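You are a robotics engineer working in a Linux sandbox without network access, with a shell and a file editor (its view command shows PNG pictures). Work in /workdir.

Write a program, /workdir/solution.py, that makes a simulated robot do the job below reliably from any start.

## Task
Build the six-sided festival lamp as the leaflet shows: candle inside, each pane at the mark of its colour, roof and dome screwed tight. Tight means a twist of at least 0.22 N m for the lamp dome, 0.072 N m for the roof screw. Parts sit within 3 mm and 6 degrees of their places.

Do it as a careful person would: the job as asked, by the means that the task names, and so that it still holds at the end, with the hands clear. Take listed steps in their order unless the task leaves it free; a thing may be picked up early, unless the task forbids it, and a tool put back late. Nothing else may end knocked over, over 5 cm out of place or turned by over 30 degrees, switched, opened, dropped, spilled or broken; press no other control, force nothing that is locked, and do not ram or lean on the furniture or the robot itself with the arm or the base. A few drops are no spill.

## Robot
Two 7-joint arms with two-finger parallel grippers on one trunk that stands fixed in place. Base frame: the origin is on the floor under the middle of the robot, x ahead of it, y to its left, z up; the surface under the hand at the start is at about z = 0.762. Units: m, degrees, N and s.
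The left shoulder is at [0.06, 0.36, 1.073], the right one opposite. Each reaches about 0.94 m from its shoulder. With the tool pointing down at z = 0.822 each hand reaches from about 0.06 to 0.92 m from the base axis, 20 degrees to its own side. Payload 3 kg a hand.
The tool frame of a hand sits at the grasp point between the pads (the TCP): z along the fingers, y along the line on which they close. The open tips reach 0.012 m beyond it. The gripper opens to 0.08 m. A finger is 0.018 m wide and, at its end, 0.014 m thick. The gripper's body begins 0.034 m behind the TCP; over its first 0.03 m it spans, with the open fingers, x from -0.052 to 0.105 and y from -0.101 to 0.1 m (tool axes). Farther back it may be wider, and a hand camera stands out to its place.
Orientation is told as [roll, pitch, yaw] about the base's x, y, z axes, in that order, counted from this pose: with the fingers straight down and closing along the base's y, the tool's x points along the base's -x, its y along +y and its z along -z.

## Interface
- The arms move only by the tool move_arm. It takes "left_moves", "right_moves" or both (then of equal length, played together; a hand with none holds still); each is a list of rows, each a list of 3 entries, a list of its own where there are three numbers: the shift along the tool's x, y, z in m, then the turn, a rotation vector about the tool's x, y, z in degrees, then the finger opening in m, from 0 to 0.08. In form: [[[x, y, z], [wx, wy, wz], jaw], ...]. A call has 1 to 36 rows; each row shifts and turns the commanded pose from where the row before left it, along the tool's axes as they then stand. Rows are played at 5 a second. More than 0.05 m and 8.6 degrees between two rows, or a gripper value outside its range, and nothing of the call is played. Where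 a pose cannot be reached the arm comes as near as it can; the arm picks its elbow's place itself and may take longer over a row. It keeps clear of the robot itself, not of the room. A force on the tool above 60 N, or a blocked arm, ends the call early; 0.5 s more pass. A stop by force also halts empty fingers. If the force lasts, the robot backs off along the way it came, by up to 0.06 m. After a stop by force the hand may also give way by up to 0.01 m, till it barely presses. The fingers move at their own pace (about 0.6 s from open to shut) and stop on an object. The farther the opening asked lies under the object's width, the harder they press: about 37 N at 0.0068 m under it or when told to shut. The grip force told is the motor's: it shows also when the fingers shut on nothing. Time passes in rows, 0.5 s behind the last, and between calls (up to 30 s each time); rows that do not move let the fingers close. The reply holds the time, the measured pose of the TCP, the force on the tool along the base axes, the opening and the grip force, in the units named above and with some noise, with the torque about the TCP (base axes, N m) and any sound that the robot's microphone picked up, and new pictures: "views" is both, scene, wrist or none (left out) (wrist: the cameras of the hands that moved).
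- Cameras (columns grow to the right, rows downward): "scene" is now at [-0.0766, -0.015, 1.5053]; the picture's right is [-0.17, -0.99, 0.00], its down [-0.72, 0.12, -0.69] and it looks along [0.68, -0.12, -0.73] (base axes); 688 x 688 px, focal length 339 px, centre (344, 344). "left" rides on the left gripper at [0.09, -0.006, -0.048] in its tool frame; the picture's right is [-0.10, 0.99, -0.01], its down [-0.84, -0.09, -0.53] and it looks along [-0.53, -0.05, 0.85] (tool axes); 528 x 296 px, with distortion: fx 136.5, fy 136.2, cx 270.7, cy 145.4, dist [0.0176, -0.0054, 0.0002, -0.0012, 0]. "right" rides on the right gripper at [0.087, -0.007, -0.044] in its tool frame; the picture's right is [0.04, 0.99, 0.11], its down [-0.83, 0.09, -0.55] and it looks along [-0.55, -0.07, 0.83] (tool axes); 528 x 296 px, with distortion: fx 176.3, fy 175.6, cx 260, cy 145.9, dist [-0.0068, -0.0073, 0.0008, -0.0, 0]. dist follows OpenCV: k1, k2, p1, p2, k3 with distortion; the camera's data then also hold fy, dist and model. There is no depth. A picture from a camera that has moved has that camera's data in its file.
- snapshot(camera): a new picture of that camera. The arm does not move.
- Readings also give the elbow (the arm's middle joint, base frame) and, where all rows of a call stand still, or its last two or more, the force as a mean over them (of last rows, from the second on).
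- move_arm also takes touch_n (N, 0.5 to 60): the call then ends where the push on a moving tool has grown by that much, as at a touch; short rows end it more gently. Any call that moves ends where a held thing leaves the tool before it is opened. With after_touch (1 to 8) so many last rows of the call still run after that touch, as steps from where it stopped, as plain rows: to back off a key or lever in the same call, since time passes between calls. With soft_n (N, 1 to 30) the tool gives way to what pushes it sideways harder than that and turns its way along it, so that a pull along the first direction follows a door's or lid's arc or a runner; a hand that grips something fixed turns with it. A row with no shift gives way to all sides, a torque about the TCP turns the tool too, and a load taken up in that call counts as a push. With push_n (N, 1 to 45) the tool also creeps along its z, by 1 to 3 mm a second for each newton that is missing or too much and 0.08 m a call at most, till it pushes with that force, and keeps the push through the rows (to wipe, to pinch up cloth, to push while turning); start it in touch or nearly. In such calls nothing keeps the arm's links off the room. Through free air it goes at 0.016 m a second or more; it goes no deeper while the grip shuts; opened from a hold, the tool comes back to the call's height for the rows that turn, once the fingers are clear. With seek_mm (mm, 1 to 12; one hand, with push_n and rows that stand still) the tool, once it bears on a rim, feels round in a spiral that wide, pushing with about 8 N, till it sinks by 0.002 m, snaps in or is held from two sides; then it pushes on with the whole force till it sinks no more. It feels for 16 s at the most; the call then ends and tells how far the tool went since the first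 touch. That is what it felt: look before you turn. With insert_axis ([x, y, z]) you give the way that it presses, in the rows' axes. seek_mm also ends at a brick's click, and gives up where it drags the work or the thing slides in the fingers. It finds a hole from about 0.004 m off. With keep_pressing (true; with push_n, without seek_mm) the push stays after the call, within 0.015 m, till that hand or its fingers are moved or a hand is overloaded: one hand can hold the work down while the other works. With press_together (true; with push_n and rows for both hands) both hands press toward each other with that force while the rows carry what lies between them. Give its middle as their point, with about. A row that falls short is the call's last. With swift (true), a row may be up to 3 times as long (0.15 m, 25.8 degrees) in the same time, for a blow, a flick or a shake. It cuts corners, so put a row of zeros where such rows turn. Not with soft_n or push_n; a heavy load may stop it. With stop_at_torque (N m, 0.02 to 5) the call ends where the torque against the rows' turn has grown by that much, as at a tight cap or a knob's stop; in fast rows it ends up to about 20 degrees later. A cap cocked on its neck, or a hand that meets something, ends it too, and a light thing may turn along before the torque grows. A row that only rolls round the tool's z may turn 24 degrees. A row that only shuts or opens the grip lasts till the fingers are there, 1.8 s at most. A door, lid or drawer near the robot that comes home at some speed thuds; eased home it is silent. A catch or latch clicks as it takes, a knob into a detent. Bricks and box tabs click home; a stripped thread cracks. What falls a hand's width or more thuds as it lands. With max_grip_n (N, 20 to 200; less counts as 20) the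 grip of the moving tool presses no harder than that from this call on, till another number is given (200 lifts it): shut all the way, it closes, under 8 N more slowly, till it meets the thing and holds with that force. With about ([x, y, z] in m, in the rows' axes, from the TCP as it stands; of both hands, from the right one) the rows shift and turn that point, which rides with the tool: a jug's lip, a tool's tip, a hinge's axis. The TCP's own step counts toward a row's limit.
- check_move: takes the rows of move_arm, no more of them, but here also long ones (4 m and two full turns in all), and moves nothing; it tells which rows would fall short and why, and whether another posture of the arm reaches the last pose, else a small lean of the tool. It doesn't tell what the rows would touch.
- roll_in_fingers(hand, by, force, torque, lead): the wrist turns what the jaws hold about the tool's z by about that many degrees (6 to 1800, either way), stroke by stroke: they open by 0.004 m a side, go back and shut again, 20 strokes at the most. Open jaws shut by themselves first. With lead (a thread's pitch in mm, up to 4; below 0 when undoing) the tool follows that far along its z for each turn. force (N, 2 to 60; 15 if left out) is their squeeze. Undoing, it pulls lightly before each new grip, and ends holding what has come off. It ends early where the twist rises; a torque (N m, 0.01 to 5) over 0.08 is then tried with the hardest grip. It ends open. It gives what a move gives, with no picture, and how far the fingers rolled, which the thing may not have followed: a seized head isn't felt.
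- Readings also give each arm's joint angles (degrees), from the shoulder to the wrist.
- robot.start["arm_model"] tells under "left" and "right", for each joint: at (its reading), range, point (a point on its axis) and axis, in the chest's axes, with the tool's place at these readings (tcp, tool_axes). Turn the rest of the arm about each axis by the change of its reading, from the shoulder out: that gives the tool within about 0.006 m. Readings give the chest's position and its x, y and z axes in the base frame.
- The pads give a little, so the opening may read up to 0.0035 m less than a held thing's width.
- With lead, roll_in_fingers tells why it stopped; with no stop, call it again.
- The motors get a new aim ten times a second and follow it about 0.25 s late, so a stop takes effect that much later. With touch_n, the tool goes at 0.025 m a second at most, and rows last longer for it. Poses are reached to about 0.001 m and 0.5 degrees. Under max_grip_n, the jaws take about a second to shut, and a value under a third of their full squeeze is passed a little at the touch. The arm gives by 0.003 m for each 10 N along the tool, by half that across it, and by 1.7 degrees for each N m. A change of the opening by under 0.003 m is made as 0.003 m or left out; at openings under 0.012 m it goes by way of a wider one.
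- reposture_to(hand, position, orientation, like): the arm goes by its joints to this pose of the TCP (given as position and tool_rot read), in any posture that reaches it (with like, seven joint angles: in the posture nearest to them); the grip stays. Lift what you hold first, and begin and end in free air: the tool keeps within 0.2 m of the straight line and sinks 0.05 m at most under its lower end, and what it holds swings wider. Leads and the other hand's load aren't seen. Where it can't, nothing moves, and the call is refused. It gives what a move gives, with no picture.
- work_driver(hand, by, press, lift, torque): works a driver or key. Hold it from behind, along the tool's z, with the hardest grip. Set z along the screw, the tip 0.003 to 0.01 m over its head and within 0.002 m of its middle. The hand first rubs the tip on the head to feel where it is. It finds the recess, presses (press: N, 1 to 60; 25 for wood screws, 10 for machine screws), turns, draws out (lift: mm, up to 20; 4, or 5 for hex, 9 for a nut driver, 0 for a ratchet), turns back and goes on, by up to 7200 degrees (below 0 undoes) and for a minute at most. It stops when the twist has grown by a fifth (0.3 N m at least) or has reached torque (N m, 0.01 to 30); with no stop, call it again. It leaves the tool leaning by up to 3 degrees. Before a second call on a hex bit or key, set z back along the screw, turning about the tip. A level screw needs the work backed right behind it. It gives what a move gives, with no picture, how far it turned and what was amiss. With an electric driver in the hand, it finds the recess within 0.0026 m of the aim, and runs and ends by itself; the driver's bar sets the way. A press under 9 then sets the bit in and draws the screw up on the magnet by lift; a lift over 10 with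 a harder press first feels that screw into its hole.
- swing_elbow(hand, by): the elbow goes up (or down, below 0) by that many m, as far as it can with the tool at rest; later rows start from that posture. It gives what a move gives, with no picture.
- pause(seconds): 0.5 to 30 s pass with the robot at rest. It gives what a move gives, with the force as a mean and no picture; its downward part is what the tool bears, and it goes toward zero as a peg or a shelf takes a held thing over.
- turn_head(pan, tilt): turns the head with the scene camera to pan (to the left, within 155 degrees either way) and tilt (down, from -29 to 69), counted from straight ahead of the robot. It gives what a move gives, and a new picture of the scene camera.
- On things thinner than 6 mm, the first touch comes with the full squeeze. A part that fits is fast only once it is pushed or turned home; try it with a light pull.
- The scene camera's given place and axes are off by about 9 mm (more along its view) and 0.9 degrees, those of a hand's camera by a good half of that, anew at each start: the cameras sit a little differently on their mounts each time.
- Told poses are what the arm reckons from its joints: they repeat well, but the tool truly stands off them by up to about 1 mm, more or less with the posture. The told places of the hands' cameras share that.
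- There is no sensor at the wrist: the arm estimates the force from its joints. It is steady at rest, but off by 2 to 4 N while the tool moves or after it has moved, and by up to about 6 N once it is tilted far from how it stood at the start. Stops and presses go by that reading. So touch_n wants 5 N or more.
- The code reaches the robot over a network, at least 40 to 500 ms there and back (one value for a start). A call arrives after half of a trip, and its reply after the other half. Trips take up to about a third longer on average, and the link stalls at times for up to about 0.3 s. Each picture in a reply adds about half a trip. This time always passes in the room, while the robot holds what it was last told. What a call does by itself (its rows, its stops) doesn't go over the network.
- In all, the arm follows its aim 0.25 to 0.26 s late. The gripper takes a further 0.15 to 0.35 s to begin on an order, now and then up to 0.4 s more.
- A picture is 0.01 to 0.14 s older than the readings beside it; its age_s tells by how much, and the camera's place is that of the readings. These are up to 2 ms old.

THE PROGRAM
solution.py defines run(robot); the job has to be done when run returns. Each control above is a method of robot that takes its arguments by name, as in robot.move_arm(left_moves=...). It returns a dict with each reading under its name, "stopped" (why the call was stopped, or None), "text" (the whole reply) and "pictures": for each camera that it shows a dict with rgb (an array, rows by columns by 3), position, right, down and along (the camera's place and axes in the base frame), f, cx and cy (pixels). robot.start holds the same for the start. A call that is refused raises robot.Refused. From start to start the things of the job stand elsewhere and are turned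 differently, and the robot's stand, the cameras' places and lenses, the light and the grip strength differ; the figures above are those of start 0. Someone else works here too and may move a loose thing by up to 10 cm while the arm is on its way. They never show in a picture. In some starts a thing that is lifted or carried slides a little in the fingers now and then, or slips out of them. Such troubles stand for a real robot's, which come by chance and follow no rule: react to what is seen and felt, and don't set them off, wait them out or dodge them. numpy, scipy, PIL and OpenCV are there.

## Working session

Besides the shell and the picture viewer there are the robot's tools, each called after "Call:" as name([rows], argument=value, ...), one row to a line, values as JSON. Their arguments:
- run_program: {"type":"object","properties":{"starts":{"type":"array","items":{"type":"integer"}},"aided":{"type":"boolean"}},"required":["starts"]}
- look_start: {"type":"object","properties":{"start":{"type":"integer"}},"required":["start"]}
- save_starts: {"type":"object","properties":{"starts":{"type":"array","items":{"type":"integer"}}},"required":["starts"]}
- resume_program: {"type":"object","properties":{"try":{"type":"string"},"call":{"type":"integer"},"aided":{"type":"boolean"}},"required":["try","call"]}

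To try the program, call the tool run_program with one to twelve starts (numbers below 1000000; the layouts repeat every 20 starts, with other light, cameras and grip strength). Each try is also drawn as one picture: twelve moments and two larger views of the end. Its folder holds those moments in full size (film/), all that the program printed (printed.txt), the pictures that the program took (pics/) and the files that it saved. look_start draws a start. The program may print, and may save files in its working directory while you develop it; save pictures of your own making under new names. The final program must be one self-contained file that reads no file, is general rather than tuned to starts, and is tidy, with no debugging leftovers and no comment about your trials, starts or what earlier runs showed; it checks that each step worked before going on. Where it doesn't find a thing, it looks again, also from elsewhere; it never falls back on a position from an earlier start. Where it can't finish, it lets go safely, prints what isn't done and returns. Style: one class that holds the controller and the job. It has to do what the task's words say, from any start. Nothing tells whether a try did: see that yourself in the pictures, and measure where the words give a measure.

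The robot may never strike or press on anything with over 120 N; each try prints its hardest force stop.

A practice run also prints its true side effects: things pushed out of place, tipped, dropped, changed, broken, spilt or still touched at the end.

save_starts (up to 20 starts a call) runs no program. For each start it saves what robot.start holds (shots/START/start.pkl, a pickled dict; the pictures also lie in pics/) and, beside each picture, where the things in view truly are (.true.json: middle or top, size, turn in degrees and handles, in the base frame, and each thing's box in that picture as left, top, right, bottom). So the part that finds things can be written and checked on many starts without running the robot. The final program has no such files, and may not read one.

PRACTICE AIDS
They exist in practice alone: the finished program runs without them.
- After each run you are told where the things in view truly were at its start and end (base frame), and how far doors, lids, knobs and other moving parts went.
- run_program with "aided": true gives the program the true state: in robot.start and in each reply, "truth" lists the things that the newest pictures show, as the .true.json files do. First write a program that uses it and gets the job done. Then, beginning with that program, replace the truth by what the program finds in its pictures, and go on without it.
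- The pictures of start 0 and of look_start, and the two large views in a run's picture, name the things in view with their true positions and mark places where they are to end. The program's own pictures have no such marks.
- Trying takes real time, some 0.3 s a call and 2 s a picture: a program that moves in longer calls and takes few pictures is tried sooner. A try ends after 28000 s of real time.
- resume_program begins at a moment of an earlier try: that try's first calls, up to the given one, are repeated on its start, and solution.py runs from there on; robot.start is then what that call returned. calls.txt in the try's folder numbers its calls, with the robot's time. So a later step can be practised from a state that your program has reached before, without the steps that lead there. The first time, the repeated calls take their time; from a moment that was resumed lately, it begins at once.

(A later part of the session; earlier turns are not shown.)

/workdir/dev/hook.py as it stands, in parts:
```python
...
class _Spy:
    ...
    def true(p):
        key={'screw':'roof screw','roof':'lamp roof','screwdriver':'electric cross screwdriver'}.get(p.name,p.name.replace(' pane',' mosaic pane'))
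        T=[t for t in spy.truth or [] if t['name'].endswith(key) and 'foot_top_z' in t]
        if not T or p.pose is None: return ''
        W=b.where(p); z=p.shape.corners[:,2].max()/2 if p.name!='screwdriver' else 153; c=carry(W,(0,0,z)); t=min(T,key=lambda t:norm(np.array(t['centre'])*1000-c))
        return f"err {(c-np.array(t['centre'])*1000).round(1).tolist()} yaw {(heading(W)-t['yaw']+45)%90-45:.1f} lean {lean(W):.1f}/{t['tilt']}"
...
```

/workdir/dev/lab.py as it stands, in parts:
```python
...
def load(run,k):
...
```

```bash
cd /workdir && cat src/50_move.py src/60_look.py
```

```text
    # ------------------------------------------------------------ moving

    def jaw(self, hand):
        return 1000 * self.reply[hand + "_grip_width"]

    def held(self, hand):
        return [part for part in self.parts if part.hand == hand]

    def where(self, part):
        return self.tool(part.hand) @ part.pose if part.hand else part.pose

    def call(self, control, **arguments):
        """Works one of the robot's controls and makes sure that what was held still is."""
        self.note(getattr(self.robot, control)(**arguments))
        for part in self.parts:
            if part.hand and self.jaw(part.hand) < 1.5:
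                part.spot, part.pose, part.hand = self.where(part), None, None
                raise RuntimeError(f"the {part.name} slipped out of the fingers")
        return self.reply["stopped"]

    def rest(self, hand, rows=1, **options):
        return self.call("move_arm", **{hand + "_moves": [[[0] * 3, [0] * 3, self.openings[hand] / 1000]] * rows},
                         **options)

    def grip(self, hand, opening, **options):
        self.openings[hand] = opening
        self.rest(hand, **options)

    def move(self, hand, *places, stride=45.0, **options):
        """Takes the tool through poses along straight lines. Returns whether a touch ended the move."""
        rows, here = [], self.tool(hand)
        for place in places:
            shift, spin = (place - here)[:3, 3], rotvec(inv(here) @ place)
            count = int(max(norm(shift) / stride, norm(spin) / 8.4)) + 1
            rows += [[(shift @ (here @ turn(spin * k / count))[:3, :3] / count / 1000).tolist(),
                      (spin / count).tolist(), self.openings[hand] / 1000] for k in range(count)]
            here = place
        for first in range(0, len(rows), 36):
            stopped = self.call("move_arm", **{hand + "_moves": rows[first:first + 36]}, **options)
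            if stopped and "touch_n" not in options:
                raise RuntimeError(f"the {hand} arm was stopped: {stopped}")
            if stopped:
                return True
        return False

    def lift(self, hand, height, **options):
        return self.move(hand, pose(z=height) @ self.tool(hand), **options)

    def settle(self, hand, place, point=(0, 0, 0)):
        """Goes to a pose, and corrects until a point that rides with the tool is where it should be."""
        self.move(hand, place, stride=15)
        for _ in range(3):
            miss = carry(place, point) - carry(self.tool(hand), point)
            if norm(miss * (1, 1, 0.3)) < 0.5:
                return
            if norm(miss) > 8:
                raise RuntimeError(f"the {hand} hand falls short")
            self.move(hand, pose(*0.7 * miss) @ self.tool(hand))

    def room(self, hand, places, without=()):
        """For each tool pose: the free room about the hand and its load, as a multiple of what they need."""
        half = self.openings[hand] / 2
        spans = [((-10.5, -half - 15), (10.5, half + 15, 12), 4), ((-9.5, -half - 26), (9.5, half + 26, -8), 4),
                 ((-52, -101), (105, 101, -34), 12)]
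        for part in self.held(hand):
            corners = carry(part.pose, part.shape.corners)
            spans.append((corners.min(0)[:2], corners.max(0), 6))
        things = [carry(part.pose, np.r_[part.shape.corners, part.shape.points]) for part in self.parts
                  if part.pose is not None and not part.hand and not any(part is other for other in without)]
        points = carry(inv(places), np.vstack([carry(self.board, LEAFLET), *things]))
        return np.min([np.maximum((low - points[..., :2]).max(2), (points - high).max(2)).min(1) / need
                       for low, high, need in spans], axis=0)

    def winding(self, hand, place):
        """How far the wrist would be turned from the middle of its range at a tool pose."""
        wrist = SIDE[hand] * (self.reply[hand + "_joint angles"][6] - WRIST_MIDDLE)
        return (wrist + heading(place) - heading(self.tool(hand)) + 180) % 360 - 180

    @staticmethod
    def stretch(hand, place):
        """How far the sixth joint is from the shoulder at a tool pose."""
        x, y, z = carry(inv(place), SHOULDER * (1, SIDE[hand], 1))
        return np.hypot(np.hypot(x, y) - WRIST_ASIDE, z + WRIST_BEHIND)

    def within_reach(self, hand, place):
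        """A tool pose, drawn level toward the shoulder as far as the arm's length asks."""
        inward = unit((SHOULDER * (1, SIDE[hand], 1) - place[:3, 3])[:2])
        return pose(*1.1 * max(0, self.stretch(hand, place) - FULL_STRETCH) * inward) @ place

    def route(self, hand, place):
        """The way to a pose: up, across above all that stands in between, and down."""
        here = self.tool(hand)
        shift, swing = (place - here)[:2, 3], self.winding(hand, place) - self.winding(hand, here)
        height = max(here[2, 3], place[2, 3], self.board[2, 3] + (POST_TOP + 30) * (norm(shift) > 100))
        level = [pose(*here[:2, 3] + share * shift, height, heading(here) + share * swing) @ DOWN
                 for share in np.linspace(0, 1, 31)]
        for rise in range(0, 400, 10):
            way = np.array([self.within_reach(hand, pose(z=rise) @ step) for step in level])
            if self.room(hand, way).min() > 2:
                break
        return [*way[::15], place]

    def travel(self, hand, place):
        """Goes to a pose by the route; where there is little room, it feels its way down."""
        way = self.route(hand, place)
        if self.room(hand, place[None])[0] > 1.5:
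            self.move(hand, *way)
        else:
            self.move(hand, *way[:-1])
            if self.move(hand, place, stride=4, touch_n=7):
                self.move(hand, way[-2], stride=10)
                raise RuntimeError(f"something is in the {hand} hand's way")
        if norm((self.tool(hand) - place)[:3, 3]) > 25:
            raise RuntimeError(f"the {hand} hand doesn't get there")

    def reachable(self, hand, place):
        way = [self.tool(hand), *self.route(hand, place)]
        rows = [[(step[:3, 3] / 1000).tolist(), rotvec(step).tolist(), self.openings[hand] / 1000]
                for step in inv(way[:-1]) @ way[1:]]
        return "fall short" not in self.robot.check_move(**{hand + "_moves": rows})["text"]

    def choose(self, hand, places, without=(), bias=0.0):
        """Of tool poses that would all do, the number of a reachable one with room and an easy wrist."""
        windings = np.array([self.winding(hand, place) for place in places])
        merits = np.minimum(self.room(hand, places, without), 1) - (windings / 200) ** 4 + bias
        for best in np.argsort(-merits)[:16]:
            if self.reachable(hand, places[best]):
                return best
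        raise RuntimeError(f"the {hand} hand doesn't reach")

    def park(self, hand):
        """Takes a hand up and out to its side."""
        place = self.board @ pose(-40, 360 * SIDE[hand], 320, -40 * SIDE[hand]) @ DOWN
        if norm((place - self.tool(hand))[:3, 3]) > 50:
            self.travel(hand, place)

    def make_way(self, hand):
        self.park("left" if hand == "right" else "right")

    # ------------------------------------------------------------ looking about

    def picture(self, hand):
        self.rest(hand, views="wrist")
        return next(view for view in self.views if view.name == hand)

    def picture_from(self, hand, place):
        """A picture from a tool pose, or from as near to it as reach and room allow."""
        while self.room(hand, self.within_reach(hand, place)[None])[0] < 2:
            place = pose(z=10) @ place
        self.travel(hand, self.within_reach(hand, place))
        return self.picture(hand)

    def picture_beside(self, hand, place):
        """A picture from a little to the freer side of a tool pose."""
        sides = np.array([place @ pose(0, shift, -15) for shift in (35, -35)])
        merits = np.minimum(self.room(hand, sides), 2) - [self.stretch(hand, side) / 100 for side in sides]
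        return self.picture_from(hand, sides[merits.argmax()])

    def look_around(self, hand, point, distance, yaws=(0, 80, 160)):
        """Pictures of a point from several sides."""
        places = [pose(yaw=-SIDE[hand] * yaw) @ DOWN for yaw in yaws]
        aim = carry(self.cameras[hand].mount, (0, 0, distance))
        return [self.picture_from(hand, pose(*point - carry(place, aim)) @ place) for place in places]

    def find(self, part, views, spot, reach, results=()):
        """Searches pictures for a part that stands within reach of a spot."""
        steps = np.arange(-reach, reach + 1, part.grid)
        origin = pose(*spot[:2, 3], self.board[2, 3], heading(self.board))
        if part.seat is None:
            poses = spread_out(origin, steps, steps, part.levels, part.turns)
        else:
            poses = spread_out(origin, steps, steps, [0], self.frame.turns, [part.seat])
        beyond = abs(carry(inv(self.board), poses[:, :3, 3])[:, :2] - BOARD_MIDDLE) > BOARD_HALF
        poses[beyond.any(1), 2, 3] -= BOARD_THICKNESS
        return self.search(part, views, poses, part.slack, results)

    def hunt(self, hand, part):
        """Looks for a part around where it was last, then from other places all over the board."""
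        spots = [self.board @ pose(x, y) for x in (-120, 40) for y in (-300, -100, 100, 300)]
        for spot in [part.spot] + sorted(spots, key=lambda spot: apart(spot, part.spot)):
            views = self.look_around(hand, np.r_[spot[:2, 3], self.board[2, 3] + 20], part.distance)
            if self.find(part, views, spot, 90 + part.distance / 4):
                return
        raise RuntimeError(f"the {part.name} is nowhere to be seen")

    def track(self, part, views):
        """Measures a part anew, where it stood or else nearby. What is built goes along with its part."""
        score, place = self.rate(part, views, part.pose, part.slack if part.seat is None else BUILT_SLACK)
        found = self.find(part, views, part.pose, 110, [(score * 1.1, place)])
        if not found or self.rate(part, views[-1:], part.pose, BUILT_SLACK)[0] < 0.7 * part.least:
            part.spot, part.pose = part.pose, None
            return False
        if part.seat is not None:
            lamp = part.pose @ inv(part.seat)
            for other in self.built():
                other.pose = lamp @ other.seat
        return True

    def gauge(self, part, views):
        """Measures how a part sits in the fingers: as it was taken, or slid and turned between the pads."""
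        score, place = self.rate(part, views, part.pose, (1, 0.4, 1, 0.4, 1.5, 1.5))
        steps = part.grid * np.arange(-8, 9) / 2
        slides = spread_out(pose(), steps, [0], steps, rests=[pose(pitch=tilt) for tilt in range(-24, 25, 2)])
        self.search(part, views, slides @ part.pose, (3, 0.4, 3, 0.4, 3, 1.5), [(score * 1.15, place)], tries=4)

    def built(self):
        return [part for part in self.parts if part.seat is not None]

    def find_frame(self):
        """Finds the frame roughly with the head camera; between looks, the hands get out of the way."""
        poses = spread_out(pose(), np.arange(350, 800, 6), np.arange(-350, 300, 6), np.arange(670, 900, 30),
                           self.frame.turns)
        for pan in (0, -15, 15, None):
            views = [view for view in self.views if view.name == "scene"]
            if views and self.search(self.frame, views, poses, (30, 30, 30, 0.1, 0.1, 8), tries=16):
                self.board = self.frame.pose
                return
            if pan is not None:
                for hand in SIDE:
                    self.move(hand, pose(450, 430 * SIDE[hand], max(1150, self.tool(hand)[2, 3])) @ DOWN)
                self.call("turn_head", pan=pan, tilt=47)
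        raise RuntimeError("the frame is nowhere to be seen")

    def calibrate(self, hand, close, far):
        """Finds how a hand's camera sits and its colour cast from the fingers, then refines both it and the frame."""
        camera = self.cameras[hand]
        shifts = spread_out(pose(), *[np.arange(-20, 21, 2.0)] * 3)
        scores = sum(self.edge_score(finger, [view], shifts @ finger.pose, 0.7)
                     + 0.3 * self.tone_score(finger, [view], shifts @ finger.pose)
                     for view in close + far for finger in self.fingers(view.jaw))
        self.remount(camera, np.r_[-shifts[scores.argmax(), :3, 3], 0, 0, 0])
        poses = spread_out(self.frame.pose, *[np.arange(-44, 45, 4)] * 3, range(-8, 9, 4))
        self.frame.pose = poses[self.edge_score(self.frame, close, poses, 3).argmax()].astype(float)
        for views in (close, close, close + far):
            score = self.fit(self.frame, views, (20, 20, 20, 0.05, 0.05, 5), camera=camera)
        if score < self.frame.least:
            raise RuntimeError(f"the {hand} camera doesn't see the frame well")
        self.board = self.frame.pose
        backs = [carry(view.tool @ finger.pose, box([9], [11.5], (-2, 1, 4)))
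                 for view in close for finger in self.fingers(view.jaw)]
        grey = np.median(np.vstack([self.sample(view.image, self.project(view, points)[0])
                                    for view, points in zip(np.repeat(close, 2), backs)]), axis=0)
        camera.white = grey / grey.mean()

    def read_marks(self, views):
        """The colour of the mark at each side of the frame."""
        tones = [pane.tone for pane in self.panes]
        votes = np.zeros((6, 6))
        for view, (number, side) in product(views, enumerate(SIDES)):
            points = carry(self.frame.pose @ side, box((68, 71), range(-12, 13, 6), [BASE_TOP]))
            _, rows, columns, _ = self.pixels_of(view, points[self.in_sight(view, points + (0, 0, 1))])
            votes[number] += [self.tone_map(view, tone)[rows, columns].sum() for tone in tones]
        sides, choices = linear_sum_assignment(-votes)
        self.votes = votes[:, :3]
        if (votes[sides, choices] < np.maximum(votes.max(1) / 2, 3)).any():
            raise RuntimeError("the marks' colours are unclear")
        return [tones[choice] for choice in choices]

    def survey(self):
        """Finds the frame, its marks and the loose parts, and sets up the hands' cameras."""
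        self.find_frame()
        loose = {"right": [self.driver, self.block, self.candle, self.roof, self.dome, self.holder], "left": self.panes}
        of_frame = []
        for hand in SIDE:
            self.make_way(hand)
            self.openings[hand] = 80
            far = self.look_around(hand, carry(self.board, (-20, 220 * SIDE[hand], 50)), 340)
            self.openings[hand] = 40
            close = self.look_around(hand, carry(self.board, (0, 0, 60)), 250, (160, 90, 20, -50))
            self.calibrate(hand, close, far)
            of_frame += close
            for part in loose[hand]:
                part.spot, part.pose = self.board @ pose(-20, 250 * SIDE[hand]), None
            for part in loose[hand]:
                if not self.find(part, far, part.spot, 190):
                    self.hunt(hand, part)
        self.marks = self.read_marks(of_frame)
        for screw in self.screws:
            screw.spot = self.holder.pose
```

```bash
cd /workdir && cat src/70_handle.py src/80_job.py; cat dev/hook.py; cat dev/lg.sh; cat mk.sh
```

```text
    # ------------------------------------------------------------ taking and putting

    def approach(self, hand, target, options, height, without=(), bias=0.0):
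        """Hovers over the best of some tool poses, given in a target's axes, and measures target and load there.

        Returns the number of that pose, once the target is seen where it was taken to be.
        """
        for _ in range(4):
            if target.pose is None:
                self.hunt(hand, target)
            before = target.pose
            best = self.choose(hand, before @ options, [target, *without], bias)
            hover = pose(z=height) @ before @ options[best]
            views = [self.picture_beside(hand, hover)]
            self.travel(hand, hover)
            views.append(self.picture(hand))
            for part in self.held(hand):
                self.gauge(part, views)
            if self.track(target, views) and abs(carry(target.pose - before, target.shape.corners)).max() < 8:
                return best
        raise RuntimeError(f"the {target.name} isn't where it was seen")

    def pick(self, hand, part):
        """Takes a part from above and lifts it, unless the hand has it already."""
        if part.hand:
            return
        self.make_way(hand)
        self.openings[hand] = part.opening
        grasps = list(product(part.grasps, part.shifts))
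        options = np.array([pose(z=part.height, yaw=yaw) @ pose(shift) @ DOWN for yaw, shift in grasps])
        height = part.shape.corners[:, 2].max() + 24 - part.height
        best = self.approach(hand, part, options, height, self.under(part), [-abs(shift) / 20 for _, shift in grasps])
        grasp = part.pose @ options[best]
        self.settle(hand, grasp @ pose(z=6 - height))
        creep = [grasp @ pose(z=-gap) for gap in np.arange(5.6, 0, -0.7)] if self.under(part) else []
        if self.move(hand, *creep, grasp, stride=3, touch_n=5):
            self.lift(hand, 0.7)
        short = (self.tool(hand) - grasp)[2, 3]
        if short < 5:
            self.grip(hand, 0, max_grip_n=part.force)
        if abs(self.jaw(hand) - part.width) > 2.5:
            self.grip(hand, part.opening)
            self.lift(hand, height, stride=10)
            raise RuntimeError(f"the fingers missed the {part.name}")
        part.spot, part.pose, part.hand = part.pose, pose(z=short) @ inv(options[best]), hand
        self.lift(hand, 75, stride=12)

    def under(self, part):
        """The holder, if a part stands in it."""
        if part.pose is None or self.holder.pose is None:
            return []
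        return [self.holder] * bool((abs(inv(self.holder.pose) @ part.pose)[:2, 3] < HOLDER.corners.max(0)[:2]).all())

    def aim(self, part, target, seats, height):
        """Brings a held part over one of its possible seats, given in a target's axes. Returns that seat."""
        seats = np.array(seats)
        return seats[self.approach(part.hand, target, seats @ inv(part.pose), height, self.built())]

    def bring(self, part, place):
        self.settle(part.hand, place @ inv(part.pose), part.pose[:3, 3])

    def lower(self, part, goal, gap, step, tolerance=2.5):
        """Lowers a held part into its place; where it lands on a rim, it tries a step or two to each side."""
        rings = [lathe((step * ring, 0), sides=max(1, 6 * ring)) for ring in range(3)]
        for x, y, _ in np.vstack(rings):
            self.bring(part, pose(x, y, gap) @ goal)
            self.lift(part.hand, -gap - 4, stride=1.5, touch_n=6)
            above = (self.where(part) - goal)[2, 3]
            if above < tolerance:
                return
            gap = above + 2.5
            self.lift(part.hand, 2.5)
        raise RuntimeError(f"the {part.name} doesn't go into its place")

    def let_go(self, part, seat=None):
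        """Opens the fingers and draws them up and off a part. With a seat, the part now belongs to the lamp."""
        hand = part.hand
        part.pose, part.hand, part.seat = self.where(part), None, seat
        self.grip(hand, part.opening)
        self.lift(hand, part.shape.corners[:, 2].max() + 30 - part.height, stride=15)

    def confirm(self, hand, part):
        """Looks whether a part that was let go stands in its seat."""
        views = [self.picture_beside(hand, self.tool(hand))]
        self.checked = part.name, self.fit(part, views, (1, 1, 1, 0.5, 0.5, 1)), self.tone_score(part, views, part.pose[None])[0]
        part.pose = self.frame.pose @ part.seat

    # ------------------------------------------------------------ the job

    def fit_candle(self):
        self.pick("right", self.candle)
        seat = self.aim(self.candle, self.frame, [pose(z=BASE_TOP, yaw=yaw) for yaw in range(0, 360, 30)], 122)
        goal = self.frame.pose @ seat
        self.bring(self.candle, pose(z=115) @ goal)
        self.lower(self.candle, goal, 14, 1.3)
        self.let_go(self.candle, seat)
        self.confirm("right", self.candle)

    def plan_pane(self, side):
        """Which pane of its colour goes to a side, and by which hand, so that no arm has to stretch."""
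        panes = [pane for pane in self.panes if pane.tone == self.marks[side] and pane.seat is None]
        sides = [side] + [other for other in range(6) if other != side and self.marks[other] == self.marks[side]]

        def strain(pane, side, hand):
            ends = ((pane.spot if pane.pose is None else pane.pose) @ pose(z=130),
                    self.board @ SIDES[side] @ pose(SLOT_RADIUS, z=235))
            return (max(EASY_STRETCH, *(self.stretch(hand, pose(*end[:3, 3]) @ DOWN) for end in ends))
                    - EASY_STRETCH + 2 - SIDE[hand]) ** 3

        for pane in panes:
            if pane.hand:
                return pane, pane.hand
        pane = min(permutations(panes), key=lambda order: sum(
            min(strain(*pair, hand) for hand in SIDE) for pair in zip(order, sides)))[0]
        return pane, min(SIDE, key=lambda hand: strain(pane, side, hand))

    def fit_pane(self, side):
        pane, hand = self.plan_pane(side)
        self.pick(hand, pane)
        seats = [SIDES[side] @ pose(SLOT_RADIUS, 0, BASE_TOP, yaw) for yaw in (90, 270)]
        seat = self.aim(pane, self.frame, seats, 120)
        try:
            self.thread(pane, seat)
        except RuntimeError:
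            self.lift(hand, self.frame.pose[2, 3] + 230 - self.tool(hand)[2, 3], stride=8)
            raise
        self.let_go(pane, seat)
        self.confirm(hand, pane)

    def thread(self, pane, seat):
        """Slides a pane down its grooves: tilted, a corner first against a post without insert, then upright."""
        hand, mouth = pane.hand, self.frame.pose @ seat @ pose(z=POST_TOP - BASE_TOP)
        way = min((way for way in (1, -1) if abs(carry(seat, (25 * way, 0, 0))[1]) < 50),
                  key=lambda way: self.stretch(hand, mouth @ pose(30 * way) @ inv(pane.pose)))
        corner = np.array([25.5 * way, 0, 0])

        def leaning(offset, depth, tilt):
            return mouth @ pose(offset * way, 0, -depth) @ turn((0, tilt * way, 0), corner) @ inv(pane.pose)

        def reached(depth):
            x, _, z = carry(inv(mouth) @ self.where(pane), corner) - corner
            if -z < depth:
                raise RuntimeError(f"the {pane.name} catches {-z:.0f} mm down its grooves")
            return x * way

        self.settle(hand, leaning(-2.5, -5, 7), carry(pane.pose, corner))
        self.move(hand, leaning(-2.5, 3, 7), stride=3, touch_n=6)
        reached(2)
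        self.move(hand, leaning(1.5, 3, 7), stride=1, touch_n=6)
        self.lift(hand, -5.5, stride=1, touch_n=8)
        offset = reached(7)
        self.move(hand, *[leaning(offset, 8.5, tilt) for tilt in (5, 3, 1, 0)], touch_n=8)
        self.move(hand, leaning(offset + 0.5, 20, 0), stride=2, touch_n=8)
        offset = reached(18) - 0.3
        self.move(hand, leaning(offset, 98, 0), stride=5, touch_n=10)
        reached(95)
        self.move(hand, leaning(offset, 111, 0), stride=2, touch_n=8)
        reached(POST_TOP - BASE_TOP - 2.5)

    def inspect(self):
        """Measures the frame and looks at what is in it, before the roof hides both."""
        self.make_way("right")
        views = self.look_around("right", carry(self.frame.pose, (0, 0, 60)), 250, (130, 60, -10))
        if not self.track(self.frame, views):
            self.hunt("right", self.frame)
            raise RuntimeError("the frame isn't where it was")
        self.checked = [(part.name, round(self.rate(part, views, part.pose, BUILT_SLACK)[0], 2)) for part in self.built()]

    def fit_roof(self):
        self.pick("right", self.roof)
        seat = self.aim(self.roof, self.frame, [pose(z=ROOF_SEAT, yaw=yaw) for yaw in (0, 180)], 30)
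        self.lower(self.roof, self.frame.pose @ seat, 11, 1.0)
        self.let_go(self.roof, seat)
        self.confirm("right", self.roof)

    def start_screw(self, number):
        """Stands a screw in its hole and gives it a first turn with the fingers."""
        hand, screw = "right", self.screws[number]
        hole = inv(self.roof.seat) @ SCREW_POSTS[number] @ pose(z=POST_TOP - 1)
        if screw.pose is None:
            self.hunt(hand, screw)
        self.pick(hand, screw)
        seat = self.aim(screw, self.roof, [hole @ pose(yaw=yaw) for yaw in range(0, 360, 30)], 22)
        goal = self.roof.pose @ seat
        self.lower(screw, goal, 9, 0.8)
        screw.pose, screw.hand = self.where(screw), None
        self.grip(hand, screw.opening)
        self.settle(hand, pose(*carry(goal, (0, 0, 21)), heading(self.tool(hand))) @ DOWN)
        self.call("roll_in_fingers", hand=hand, by=360, force=15, lead=0.8)
        self.grip(hand, 0, max_grip_n=screw.force)
        fast = self.jaw(hand) > 5 and self.lift(hand, 3, stride=0.5, touch_n=4)
        if not fast:
            screw.pose, screw.hand = inv(pose(z=20) @ DOWN), hand
            self.lift(hand, 20, stride=5)
            raise RuntimeError("the screw's thread didn't take")
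        screw.pose, screw.hand = inv(self.tool(hand)) @ goal, hand
        self.let_go(screw, self.roof.seat @ seat)

    def drive_screw(self, number):
        hand, screw = "right", self.screws[number]
        self.pick(hand, self.driver)
        head = inv(self.roof.seat) @ screw.seat @ pose(z=13)
        seat = self.aim(self.driver, self.roof, [head @ pose(yaw=yaw) for yaw in range(0, 360, 30)], 16)
        self.bring(self.driver, self.roof.pose @ seat @ pose(z=5))
        stopped = self.call("work_driver", hand=hand, by=7200, press=12, lift=4)
        tip = (inv(self.frame.pose) @ self.where(self.driver))[2, 3]
        self.lift(hand, 25, stride=4)
        if "twist" not in (stopped or "") or tip > 128.5:
            raise RuntimeError("the screw isn't tight yet")
        screw.seat = SCREW_POSTS[number] @ pose(z=117)

    def return_driver(self):
        if not self.driver.hand:
            self.pick("right", self.driver)
        seat = self.aim(self.driver, self.block, [pose(z=6, yaw=heading(inv(self.block.pose) @ self.driver.spot))], 80)
        goal = self.block.pose @ seat
        self.lower(self.driver, goal, 70, 2.0, 4)
        self.let_go(self.driver)

    def fit_dome(self):
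        self.pick("right", self.dome)
        seat = self.aim(self.dome, self.roof, [pose(z=14, yaw=yaw) for yaw in range(0, 360, 30)], 38)
        self.lower(self.dome, self.roof.pose @ seat, 26, 1.2)
        self.dome.pose, self.dome.hand, self.dome.seat = self.where(self.dome), None, self.roof.seat @ seat

    def tighten_dome(self):
        """Rolls the dome down its thread, then twists it on while pressing, so that the lamp stays put."""
        hand = "right"
        for _ in range(4):
            if self.call("roll_in_fingers", hand=hand, by=1080, force=20, lead=1.25, torque=0.3):
                break
        self.openings[hand] = self.dome.opening
        self.rest(hand, 3)
        free = self.reply[hand + "_ft_torque"][2]
        self.grip(hand, 0, max_grip_n=200)
        self.rest(hand, 8, push_n=25)
        for _ in range(30):
            self.call("move_arm", right_moves=[[[0, 0, 0], [0, 0, 1], 0]] + 5 * [[[0, 0, 0], [0, 0, 0], 0]], push_n=25)
            twist = self.reply[hand + "_ft_torque"][2] - free
            if twist > 0.45:
                break
        self.grip(hand, self.dome.opening)
        self.lift(hand, 50, stride=15)
        if twist <= 0.45:
            raise RuntimeError("the dome isn't tight yet")

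    def withdraw(self):
        """Puts back what is still held, and takes both hands clear."""
        for hand in SIDE:
            self.park(hand)

    def steps(self):
        return [("finding the parts", self.survey), ("the candle", self.fit_candle),
                *[(f"the {name} pane", self.fit_pane, side) for side, name in PANE_ORDER],
                ("checking the frame", self.inspect), ("the roof", self.fit_roof),
                *[(f"starting screw {number + 1}", self.start_screw, number) for number in (0, 1)],
                *[(f"tightening screw {number + 1}", self.drive_screw, number) for number in (0, 1)],
                ("putting the screwdriver back", self.return_driver),
                ("the dome", self.fit_dome), ("tightening the dome", self.tighten_dome)]

    def attempt(self, name, step, *arguments):
        for _ in range(4):
            try:
                step(*arguments)
                return True
            except (RuntimeError, self.robot.Refused) as trouble:
                print(f"Trouble with {name}: {trouble}")
        return False

    def build(self):
        steps = self.steps()
        while steps and self.attempt(*steps[0]):
            steps.pop(0)
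        self.attempt("clearing the hands", self.withdraw)
        print("Not done: " + ", ".join(step[0] for step in steps) if steps else "The lamp is built.")


def run(robot):
    LampBuilder(robot).build()


# ======== DEV HOOK (not part of the final program)
import pickle as _pk, sys as _sys, time as _time, traceback as _tb
RESUME = None
STOP_AFTER = None
def _six(T): return np.r_[T[:3,3],Rotation.from_matrix(T[:3,:3]).as_euler('xyz',degrees=True)].round(1).tolist()
class _Spy:
    def __init__(s, robot): s.r=robot; s.start=robot.start; s.Refused=robot.Refused; s.n=0; s.log=open('log.txt','w'); s.rec=[]; s.keep('start',{},robot.start); s.truth=robot.start.get('truth')
    def say(s,*a): print(*a,file=s.log,flush=True)
    def keep(s,name,kw,rep):
        r=dict(rep); r['pictures']={c:{k:v for k,v in p.items() if k!='rgb'} for c,p in (rep.get('pictures') or {}).items()}; s.rec.append((name,kw,r))
    def __getattr__(s,name):
        f=getattr(s.r,name)
        def g(**kw):
            s.n+=1; st=[x.name for x in _tb.extract_stack()[:-1] if x.name not in('call','w','run','build','attempt','<module>','<listcomp>','step','_run_code','_run_module_as_main','move','rest')][-4:]
            try: rep=f(**kw)
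            except s.Refused as e: s.say(s.n,name,'REFUSED',e); s.rec.append((name,kw,None)); raise
            s.keep(name,kw,rep); s.truth=rep.get('truth') or s.truth
            if name=='check_move':
                if 'short' in rep['text']: s.say(s.n,'check',rep['text'][:150])
                return rep
            h=kw.get('hand') or ('left' if 'left_moves' in kw else 'right')
            x=' | '.join(x for x in rep['text'].split('\n') if not x.startswith(('t:','left_','right_','chest','head','pictures','truth','left joints','right joints','stops so'))).replace("the force on the tool changed by as much as was asked; the commanded pose now lies on the row's line, as far along as the tool got",'TOUCH')
            s.say(s.n,f"t{rep['t']:.0f}",h[0],'>'.join(st),(np.array(rep[h+'_position'])*1000).round(1).tolist(),rep[h+'_tool_rot'],'F',rep[h+'_contact_force'],'Mz',rep[h+'_ft_torque'][2],f"w{rep[h+'_grip_width']*1000:.1f}",'PIC' if rep.get('pictures') else '',x[:330])
            return rep
        return g
def run(robot):
    spy=_Spy(robot); b=LampBuilder(spy); t0=_time.time(); sc=[]
    def true(p):
        key={'screw':'roof screw','roof':'lamp roof','screwdriver':'electric cross screwdriver'}.get(p.name,p.name.replace(' pane',' mosaic pane'))
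        T=[t for t in spy.truth or [] if t['name'].endswith(key) and 'foot_top_z' in t]
        if not T or p.pose is None: return ''
        W=b.where(p); z=p.shape.corners[:,2].max()/2 if p.name!='screwdriver' else 153; c=carry(W,(0,0,z)); t=min(T,key=lambda t:norm(np.array(t['centre'])*1000-c))
        return f"err {(c-np.array(t['centre'])*1000).round(1).tolist()} yaw {(heading(W)-t['yaw']+45)%90-45:.1f} lean {lean(W):.1f}/{t['tilt']}"
    b.trace=lambda p,v,s: sc.append(round(float(s),2))
    def wrap(name):
        f=getattr(b,name)
        def w(p,*a,**k):
            pre=sc[-1:] if len(a)>3 and len(a[3]) else ''; sc.clear(); t=_time.time(); r=f(p,*a,**k); spy.say('   ',name,p.name,'HELD' if p.hand else '',r,pre,sorted(sc)[::-1][:4],_six(p.pose) if p.pose is not None else None,true(p),f'{_time.time()-t:.1f}s'); return r
        setattr(b,name,w)
    wrap('search')
    steps=b.steps(); att=b.attempt; first=0
    if RESUME:
        S=_pk.load(open(RESUME,'rb')); first=S.pop('_k'); spy.n=S.pop('_n')
        for p,q in zip(b.parts,S.pop('_parts')): p.__dict__.update(q)
        b.__dict__.update(S)
    names=[s[0] for s in steps]; b.steps=lambda: steps[first:STOP_AFTER]
    def attempt(name,*a):
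        if name in names:
            k=names.index(name); S={x:getattr(b,x) for x in b.__dict__ if x in('cameras','openings','board','marks','driver_turn')}
            _pk.dump({**S,'_k':k,'_n':spy.n,'_parts':[{x:getattr(p,x) for x in('pose','hand','spot','seat')} for p in b.parts]},open(f'state{k}.pkl','wb'))
            spy.say(f'=== {k} {name} (call {spy.n})')
        r=att(name,*a)
        for x in('votes','checked'):
            if hasattr(b,x): spy.say('   ',x,np.array(getattr(b,x)).tolist()); delattr(b,x)
        if name==names[0]: spy.say('   ',b.marks,[(h,b.cameras[h].error.round(1).tolist(),b.cameras[h].white.round(2).tolist()) for h in SIDE])
        return r
    b.attempt=attempt
    import builtins
    globals()['print']=lambda *a,**k: builtins.print(*a,**k) if k else (builtins.print(f'[{spy.n}]',*a),spy.say('!!!',*a))
    try: b.build()
    except Exception: print(_tb.format_exc()[-900:])
    finally:
        _pk.dump(spy.rec,open('rec.pkl','wb')); print(f"sim {b.reply['t']:.0f}s real {_time.time()-t0:.0f}s")
#!/bin/bash
# lg.sh run from to : show the log between two call numbers
awk -v a=$2 -v b=$3 '/^[0-9]/{n=$1} n>=a&&n<=b' /workdir/runs/$1/log.txt | sed -E "s/, /,/g; s/(left|right) joints allow[^]]*\]( \| )?//; s/stops so far[^|]*(\| )?//; s/_run[a-z_]*>//g; s/>move / /; s/>rest / /" | cut -c1-${4:-210}
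#!/bin/bash
# mk.sh [final] | [resume-state-file|-] [stop-after]
cd /workdir; cat src/*.py > main.py
if [ "$1" = final ]; then cp main.py solution.py; else cat main.py dev/hook.py > solution.py
[ -n "$1" ] && [ "$1" != - ] && echo "RESUME = '$1'" >> solution.py
[ -n "$2" ] && echo "STOP_AFTER = $2" >> solution.py; fi
python -c "import solution" && echo built
```

```bash
cd /workdir && for s in 6:143 9:112 7:137 0:215; do st=${s%%:*}; n=${s##*:}; echo "--- start $st"; dev/lg.sh 028_start$st $((n-4)) $n 260; done
```

```text
--- start 6
139 t283 r fit_pane>let_go>lift [598.7,-200.3,900.1] [-0.1,-0.4,146.8] F [-0.8,0.6,-2.5] Mz -0.17 w21.8  
140 t285 r confirm>picture_beside>picture_from>travel [579.6,-229.0,915.2] [0.2,-0.1,146.9] F [-0.2,0.9,-0.7] Mz 0.01 w21.8  
141 t286 r confirm>picture_beside>picture_from>picture [579.7,-228.8,915.1] [0.2,-0.2,146.9] F [-0.1,0.8,-0.8] Mz -0.01 w21.8 PIC 
    checked ['red pane','0.8611111111111112','0.7']
=== 5 the back left pane (call 141)
142 check right hand would fall short: row 3,4 (row 3: the arm would meet the other arm; short by 0.018 m and 8.0 degrees; no clear posture reaches the last po
143 check right hand would fall short: row 3,4 (row 3: the arm would meet the other arm; short by 0.034 m and 2.0 degrees; no clear posture reaches the last po
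!!! Trouble with the back left pane: the right hand doesn't reach
--- start 9
108 t204 r fit_pane>let_go>lift [604.5,-205.2,904.2] [-0.2,0.0,85.4] F [2.0,-0.2,1.3] Mz 0.03 w21.9  
109 t206 r confirm>picture_beside>picture_from>travel [569.9,-202.9,919.9] [0.0,-0.2,85.3] F [3.6,0.9,0.9] Mz -0.01 w21.9  
110 t207 r confirm>picture_beside>picture_from>picture [570.0,-202.9,919.6] [0.1,-0.2,85.3] F [3.6,0.8,0.9] Mz -0.01 w21.9 PIC 
    checked ['yellow pane','0.7666666666666667','0.625']
=== 4 the front right pane (call 110)
111 check right hand would fall short: row 3,4 (row 3: the arm would meet the other arm; short by 0.025 m and 8.0 degrees; no clear posture reaches the last po
112 check right hand would fall short: row 3,4 (row 3: the arm would meet the other arm; short by 0.028 m and 8.0 degrees; no clear posture reaches the last po
!!! Trouble with the front right pane: the right hand doesn't reach
--- start 7
133 t255 r fit_pane>let_go>lift [539.5,-233.3,961.4] [0.4,0.5,148.3] F [-0.5,0.6,1.9] Mz -0.02 w22.1  
134 t256 r confirm>picture_beside>picture_from>travel [521.5,-263.4,976.8] [0.0,0.7,148.3] F [0.5,-0.6,-0.2] Mz -0.08 w22.1  
135 t257 r confirm>picture_beside>picture_from>picture [521.4,-263.2,976.7] [0.1,0.7,148.3] F [0.6,-0.6,-0.1] Mz -0.06 w22.1 PIC 
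    checked ['red pane','0.8125','0.4']
=== 5 the back left pane (call 135)
136 check right hand would fall short: row 3,4 (row 3: the arm would meet the other arm; short by 0.037 m and 6.0 degrees; no clear posture reaches the last po
137 check right hand would fall short: row 3,4 (row 3: the arm would meet the other arm; short by 0.037 m and 25.0 degrees; no clear posture reaches the last p
!!! Trouble with the back left pane: the right hand doesn't reach
--- start 0
211 t374 l confirm>picture_beside>picture_from>travel [561.7,-43.5,936.8] [-0.2,-0.5,29.4] F [-1.0,-3.1,-1.2] Mz 0.0 w22.0  
212 t375 l confirm>picture_beside>picture_from>picture [561.4,-43.9,936.7] [-0.2,-0.5,29.4] F [-1.2,-3.1,-1.3] Mz 0.0 w22.0 PIC 
    checked ['yellow pane','0.8484848484848485','0.8']
=== 7 the back right pane (call 212)
213 t379 l pick>make_way>park>travel [567.1,237.5,1092.4] [-0.1,-0.2,-39.9] F [-1.2,-2.0,0.1] Mz -0.04 w22.0  
214 check right hand would fall short: row 3,4 (row 3: the arm would meet the other arm; short by 0.071 m and 0.0 degrees; no clear posture reaches the last po
215 check right hand would fall short: row 3,4 (row 3: the arm would meet the other arm; short by 0.137 m and 39.0 degrees; no clear posture reaches the last p
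!!! Trouble with the back right pane: the right hand doesn't reach
```

```bash
cd /workdir && cat dev/lab.py dev/ed.py; nproc; free -g
```

```text
import sys,glob,pickle,time,numpy as np,cv2
from types import SimpleNamespace as NS
np.set_printoptions(precision=2,suppress=True,linewidth=220)
open('/workdir/main.py','w').write(''.join(open(f).read() for f in sorted(glob.glob('/workdir/src/*.py'))))
sys.path.insert(0,'/workdir'); import main as M
from main import *
def old(run):
    "load an old-style shots.pkl -> builder, views (with .tag,.truth)"
    S=pickle.load(open(f'/workdir/runs/{run}/shots.pkl','rb'))
    b=LampBuilder.__new__(LampBuilder); b.cameras={}; b.parts=[]; V=[]
    for s in S:
        c=s['cam']; b.reply={}
        if c!='scene': b.reply={c+'_position':s['P'],c+'_tool_rot':Rotation.from_matrix(s['R']@np.diag([-1,1,-1])).as_euler('xyz',degrees=True),c+'_grip_width':s['jaw']}
        v=b.view(c,s); v.tag=s['tag']; v.truth=s['truth']; v.rgb=s['rgb']; V.append(v)
    return b,V
def things(V):
    T={}
    for v in V:
        for t in v.truth or []:
            if not any(u['name']==t['name'] and norm(np.subtract(u['centre'],t['centre']))<.006 for u in T.values()): T[len(T)]=t
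    return list(T.values())
def tpose(t,dyaw=0): return pose(t['centre'][0]*1000,t['centre'][1]*1000,t['foot_top_z'][0]*1000,t['yaw']+dyaw)
def part(shape,p,hand=None,**k): return NS(shape=shape,pose=p,hand=hand,**k)
def six(T): return np.r_[T[:3,3],Rotation.from_matrix(T[:3,:3]).as_euler('xyz',degrees=True)]
def draw(b,v,parts,sc=3,box=None,gamma=.75,pad=12):
    L=[]
    for p in parts:
        X,T=b.outline(v,p)
        if len(X): L.append(b.match(v,X,T,1.5)[:3])
    if box is None:
        U=np.vstack([l[0] for l in L]) if L else np.array([[0,0],[100,100]]); box=np.r_[np.maximum(U.min(0)-pad,0),U.max(0)+pad].astype(int)
    im=v.rgb[box[1]:box[3],box[0]:box[2]]
    if sc>30: sc=sc/max(im.shape[:2])
    im=cv2.resize((255*(im/255)**gamma).astype(np.uint8),None,fx=sc,fy=sc,interpolation=cv2.INTER_CUBIC)
    for u,n,o in L:
        for q,e in zip(u,o): cv2.circle(im,tuple((((q-box[:2]+.5)*sc-.5)*16).astype(int).tolist()),20,(0,255,0) if abs(e)<.9 else (255,0,255),-1,cv2.LINE_AA,4)
    return im
def sheet(ims,cols,out='/workdir/tmp/m.png'):
    h=max(i.shape[0] for i in ims); w=max(i.shape[1] for i in ims); R=-(-len(ims)//cols); W=np.zeros((R*h,cols*w,3),np.uint8)
    for k,i in enumerate(ims): W[k//cols*h:k//cols*h+i.shape[0],k%cols*w:k%cols*w+i.shape[1]]=i
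    cv2.imwrite(out,W[...,::-1])
def geofit(make,g,sets,slack,cam=None,rounds=(3,2,1.5,1.5),prior=3):
    "sets: (builder, part, views). fits dict g of shape parameters"
    names=list(g); g0=np.array([g[n] for n in names],float); x=g0.copy()
    for reach in rounds:
        S=make(**dict(zip(names,x))); D=[]
        key=lambda s:np.c_[s.points,abs(s.tangents)]
        for j in range(len(x)):
            S2=make(**dict(zip(names,x+1e-3*(np.arange(len(x))==j)))); d=(S2.points[cKDTree(key(S2)).query(key(S))[1]]-S.points); d-=S.tangents*(d*S.tangents).sum(1)[:,None]; d/=1e-3; d[norm(d,axis=1)>5]=0; D.append(d)
        D=np.array(D); tree=cKDTree(S.points); H=np.eye(len(x))/prior**2; r=-(x-g0)/prior**2; sc=[]
        for b,p,W in sets:
            p.shape=S; c=W[0].camera if cam else None
            sc.append(b.fit(p,W,slack,reach=reach,camera=c)); A=[];O=[];Wt=[]
            for v in W:
                X,_=b.outline(v,p)
                if not len(X): continue
                T=b.seen_at(p,v); i=tree.query(carry(inv(T),X))[1]; a,o,w=b.equations(v,p,p.pose[:3,3],reach)
                A.append(np.c_[a,np.einsum('pnk,nk->np',D[:,i],a[:,:3]@p.pose[:3,:3])]); O.append(o); Wt.append(w)
            A,O,Wt=map(np.concatenate,(A,O,Wt)); t=4*Wt*(O<100)/(1+(2*O/reach)**2)**1.5
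            N=A.T*t@A; y=A.T*t@O; N[:12,:12]+=np.diag(np.r_[slack,M.CAMERA_SLACK if cam else np.full(6,1e-6)]**-2.)
            K=N[12:,:12]@inv(N[:12,:12]); H+=N[12:,12:]-K@N[:12,12:]; r+=y[12:]-K@y[:12]
        x=x+1.3*np.linalg.solve(H,r)
    print({n:round(float(v),2) for n,v in zip(names,x)},'score',np.round(sc,2)); return dict(zip(names,x))
def cal_old(run,k=None):
    cal=pickle.load(open('/workdir/tmp/cal.pkl','rb')); k=int(run.split('start')[1]); b,V=old(run)
    for h in SIDE:
        if h in b.cameras:
            c=b.cameras[h]; e=c.error=cal[k,h][1]; c.mount=pose(*e[:3])@turn(e[3:],c.told[:3,3])@c.told
    return b,V,cal[k,'right'][2]
def load(run,k):
    "builder with the state before step k; b.at(n) gives the view of call n (and takes its readings)"
    d=f'/workdir/runs/{run}/'; R=pickle.load(open(d+'rec.pkl','rb')); S=pickle.load(open(d+f'state{k}.pkl','rb'))
    files={c:iter(sorted(glob.glob(d+f'pics/*_{c}.png'))) for c in('left','right','scene')}
    for _,_,r in R:
        for c,p in (r['pictures'].items() if r else ()): p['file']=next(files[c],None)
    def full(r): return {**r,'pictures':{c:{**p,'rgb':cv2.imread(p['file'])[...,::-1]} for c,p in r['pictures'].items()}}
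    b=LampBuilder(NS(start=full(R[0][2])))
    for p,q in zip(b.parts,S.pop('_parts')): p.__dict__.update(q)
    b.__dict__.update(S); b.R=R
    def at(n):
        r=full(R[n][2]); b.note(r)
        for v in b.views: v.rgb=r['pictures'][v.name]['rgb']; v.truth=r.get('truth')
        return b.views[0]
    b.at=at; return b
def calls(run,pat):
    import re
    return [int(l.split()[0]) for l in open(f'/workdir/runs/{run}/log.txt') if l[0].isdigit() and re.search(pat,l)]
def steps(run):
    import re
    return {int(m[1]):int(m[2]) for l in open(f'/workdir/runs/{run}/log.txt') if (m:=re.match(r'=== (\d+) .*call (\d+)',l))}
import glob
def sub(a,b):
    hits=[f for f in glob.glob('/workdir/src/*.py')+['/workdir/dev/hook.py'] if a in open(f).read()]
    assert len(hits)==1 and open(hits[0]).read().count(a)==1,(hits,a[:80])
    s=open(hits[0]).read(); open(hits[0],'w').write(s.replace(a,b))
def method(name,text):
    "replace a whole method (text may be empty or hold several)"
    import re
    for f in glob.glob('/workdir/src/*.py'):
        s=open(f).read(); m=re.search(r'^(    @staticmethod\n)?    def '+name+r'\(.*?(?=^\n    def |^\n    @|^\n    # ---|^\n\ndef |\Z)',s,re.S|re.M)
        if m: open(f,'w').write(s[:m.start()]+text.lstrip('\n')+s[m.end()+(not text):]); return
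    raise KeyError(name)
2
               total        used        free      shared  buff/cache   available
Mem:               3           0           3           0           0           3
Swap:              0           0           0
```

```bash
cd /workdir; cat > dev/t20.py <<'E'
import json,glob,numpy as np
from collections import defaultdict
D=defaultdict(list)
for d in sorted(glob.glob('/workdir/shots/*')):
    fs=glob.glob(d+'/pics/*scene*.true.json')
    if not fs: continue
    T=json.load(open(fs[0])); T=T if isinstance(T,list) else T.get('things',T)
    fr=[t for t in T if t['name'].endswith('frame')][0]
    for t in T:
        if 'foot_top_z' not in t: continue
        if any(k in t['name'] for k in('pane','screw','lamp','candle','block')): continue
        D[t['name']].append((int(d.split('/')[-1])%20,int(1000*(t['centre'][0]-fr['centre'][0])),int(1000*(t['centre'][1]-fr['centre'][1])),int(1000*(t['foot_top_z'][1]-fr['foot_top_z'][0]))))
for n,v in D.items(): print(n,len(v),sorted(set(v),key=lambda q:-q[3])[:3])
E
python dev/t20.py | cut -c1-150
```

```text
Traceback (most recent call last):
  File "/workdir/dev/t20.py", line 8, in <module>
    fr=[t for t in T if t['name'].endswith('frame')][0]
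       ~~~~~~~~~~~~~~~~~~~~~~~~~~~~~~~~~~~~~~~~~~~~~^^^
IndexError: list index out of range
```

```bash
cd /workdir && dev/lg.sh 028_start1 186 216 200
```

```text
186 t324 l fit_pane>pick>approach>travel [637.7,238.3,874.4] [2.2,0.3,-90.5] F [1.8,0.3,0.4] Mz -0.06 w22.1  
187 t325 l fit_pane>pick>approach>picture [637.7,238.3,874.2] [2.2,0.3,-90.5] F [1.8,0.1,-0.4] Mz -0.03 w22.1 PIC 
    search red pane  True [0.66] [0.67,0.66,0.49,0.49] [638.4,239.0,746.4,-0.1,-0.8,89.6] err [1.3,-0.8,0.3] yaw 0.6 lean 0.8/0 0.5s
188 t326 l fit_pane>pick>settle [638.0,237.2,868.4] [-0.1,1.0,-90.6] F [0.0,0.6,0.1] Mz -0.05 w22.1  
189 t329 l fit_pane>pick [638.1,237.4,840.6] [-0.1,1.0,-90.6] F [0.1,0.5,0.1] Mz 0.12 w22.1  
190 t330 l fit_pane>pick>grip [638.0,237.4,840.7] [0.4,0.9,-90.6] F [1.3,0.4,0.2] Mz 0.09 w4.0  
191 t332 l fit_pane>pick>lift [639.0,237.5,915.3] [0.1,0.9,-90.6] F [0.7,-0.1,-2.4] Mz 0.04 w4.0  
193 t337 l approach>picture_beside>picture_from>travel [610.2,28.7,992.4] [-0.1,0.0,29.2] F [0.1,2.1,-2.0] Mz 0.03 w4.0  
194 t338 l approach>picture_beside>picture_from>picture [610.3,28.8,992.5] [-0.1,0.0,29.2] F [0.0,2.0,-2.0] Mz 0.04 w4.0 PIC 
195 t339 l fit_pane>aim>approach>travel [627.1,-2.1,976.6] [0.0,0.0,29.3] F [-0.2,0.1,-2.1] Mz 0.08 w4.0  
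196 t340 l fit_pane>aim>approach>picture [626.8,-1.8,976.1] [0.0,0.0,29.3] F [0.2,0.2,-2.1] Mz 0.07 w4.0 PIC 
    search red pane HELD True [0.7] [0.72,0.7,0.69,0.67] [-2.7,0.0,94.3,-179.9,-0.9,0.2] err [3.5,1.2,0.7] yaw 0.1 lean 0.9/1 0.3s
    search frame  True [0.67] [0.64,0.35,0.24,0.21] [655.0,-51.2,746.9,-0.0,0.1,-1.2] err [0.1,-0.2,0.9] yaw -0.2 lean 0.1/0 0.5s
197 t342 l fit_pane>thread>settle [619.1,-6.1,970.5] [0.3,-5.8,28.9] F [1.0,0.8,-0.9] Mz 0.07 w4.0  
198 t343 l fit_pane>thread [618.4,-6.7,962.9] [0.0,-6.4,29.0] F [0.3,0.7,-0.8] Mz 0.17 w4.0  
199 t345 l fit_pane>thread [616.7,-6.7,963.5] [0.0,-6.7,29.0] F [4.5,2.3,-0.2] Mz 0.07 w4.0  
200 t347 l fit_pane>thread>lift [616.7,-6.7,959.0] [-0.1,-6.8,29.0] F [4.9,2.7,1.4] Mz 0.03 w4.0  
201 t348 l fit_pane>lift [615.1,-7.4,975.3] [0.1,-5.9,29.0] F [-0.2,-0.9,-1.5] Mz -0.34 w4.0  
!!! Trouble with the front left pane: the red pane catches 7 mm down its grooves
203 t354 l approach>picture_beside>picture_from>travel [610.9,29.9,992.2] [0.4,0.8,-150.4] F [-0.2,0.2,-1.6] Mz -0.08 w4.0  
204 t354 l approach>picture_beside>picture_from>picture [610.9,29.8,992.1] [0.1,1.0,-150.8] F [0.6,0.0,-1.6] Mz -0.1 w4.0 PIC 
205 t356 l fit_pane>aim>approach>travel [628.8,-0.8,977.4] [0.3,0.7,-151.2] F [0.6,0.7,-1.1] Mz 0.0 w4.0  
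206 t357 l fit_pane>aim>approach>picture [628.8,-0.7,977.1] [0.3,0.6,-151.2] F [0.7,0.3,-1.6] Mz 0.01 w4.0 PIC 
    search red pane HELD True [0.65] [0.66,0.64,0.64,0.63] [-6.2,0.5,94.6,179.8,-2.7,0.1] err [-2.8,-2.8,0.3] yaw -0.3 lean 2.1/1 0.3s
    search frame  True [0.71] [0.7,0.29,0.22,0.21] [655.2,-51.4,746.7,-0.0,0.1,-1.1] err [0.2,-0.4,0.7] yaw -0.1 lean 0.1/0 0.5s
207 t359 l fit_pane>thread>settle [621.2,-4.3,971.5] [-0.3,9.8,-150.8] F [0.5,0.8,-0.5] Mz -0.06 w4.0  
208 t360 l fit_pane>thread>settle [620.8,-4.8,971.3] [-0.3,9.7,-150.8] F [0.6,-0.2,-1.6] Mz -0.07 w4.0  
209 t361 l fit_pane>thread [621.0,-4.9,962.9] [-0.3,9.7,-150.8] F [1.5,0.3,0.4] Mz 0.13 w4.0  
210 t362 l fit_pane>thread [617.5,-7.7,963.5] [-0.3,9.7,-150.8] F [2.0,0.6,-1.2] Mz 0.08 w4.0  
211 t364 l fit_pane>thread>lift [617.4,-7.5,958.3] [-0.3,9.7,-150.8] F [-0.1,-0.3,-0.8] Mz 0.12 w4.0  
212 t366 l fit_pane>thread [627.3,-1.8,954.1] [-0.1,2.2,-151.3] F [-1.3,-0.4,-0.4] Mz -0.14 w4.0  
213 t367 l fit_pane>thread [626.1,-1.4,950.2] [0.1,2.7,-150.8] F [-0.1,-0.2,-0.9] Mz -0.11 w4.0  stopped in row 6 (left hand): TOUCH
214 t369 l fit_pane>lift [626.9,-1.1,976.3] [0.0,2.9,-150.8] F [1.4,0.8,-3.1] Mz -0.1 w4.0  
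!!! Trouble with the front left pane: the red pane catches 13 mm down its grooves
216 t371 l approach>picture_beside>picture_from>travel [611.7,29.8,993.1] [-0.4,2.3,-150.9] F [0.5,1.7,-1.6] Mz -0.02 w4.0  
```

```bash
cd /workdir/dev && cat t17.py; cat t18.py; python t18.py 028 | cut -c1-200 | head -40
```

```text
from lab import *
ims=[]
for run,ks in (('027_start1',(6,7)),('027_start6',(2,)),('027_start9',(3,4,6)),('027_start17',(2,5))):
    st=steps(run)
    for k in ks:
        b=load(run,k); n=[c for c in calls(run,'aim.*PIC') if c>st[k]][1]; v=b.at(n); p=b.panes[0]; p.hand='left'; p.pose=inv(pose(z=94)@DOWN)
        cx=int(b.project(v,carry(v.tool,np.array([[0.,0,40]])))[0][0,0]); ims.append(draw(b,v,[p],3,np.array([cx-32,90,cx+32,296])))
sheet(ims,8)
from lab import *
# slides of held things, and jumps of loose things, from logged truth
def tool(r,h): ro,p,y=r[h+'_tool_rot']; return pose(*np.multiply(r[h+'_position'],1000),y,p,ro)@DOWN
for run in sorted(sum([glob.glob(f'/workdir/runs/{a}*') for a in sys.argv[1:]],[])):
    R=pickle.load(open(run+'/rec.pkl','rb')); last={}; L={int(l.split()[0]):l.split()[3] for l in open(run+'/log.txt') if l[0].isdigit()}
    for n,(a,k,r) in enumerate(R):
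        if not r or 'left_position' not in r: continue
        for h in SIDE:
            T=[t for t in r.get('truth',[]) if 'tilt' in t]
            if r[h+'_finger_force']<8 or r[h+'_grip_width']<.002 or not T: last.pop(h,None); continue
            P=[carry(inv(tool(r,h)),np.array(t['centre'])*1000) for t in T]; i=int(np.argmin([norm(p*[1,1,.3]) for p in P])); cur=(T[i]['name'],P[i],T[i]['tilt'],lean(tool(r,h)@DOWN))
            if h in last and last[h][0]==cur[0] and norm(cur[1]-last[h][1])>1.9: print(run[14:],n,L[n][-28:],cur[0],last[h][1].round(1),'->',cur[1].round(1),'tilt',last[h][2],cur[2],f'tool {cur[3]:.0f}')
            last[h]=cur
028_start11 105 fit_pane>thread blue mosaic pane [ 1.2  0.8 40.8] -> [ 0.3 -0.8 41.5] tilt 1 1 tool 1
028_start15 237 e_beside>picture_from>travel lamp roof [0.7 0.2 5.2] -> [-1.   0.5  8.3] tilt 0 0 tool 0
```

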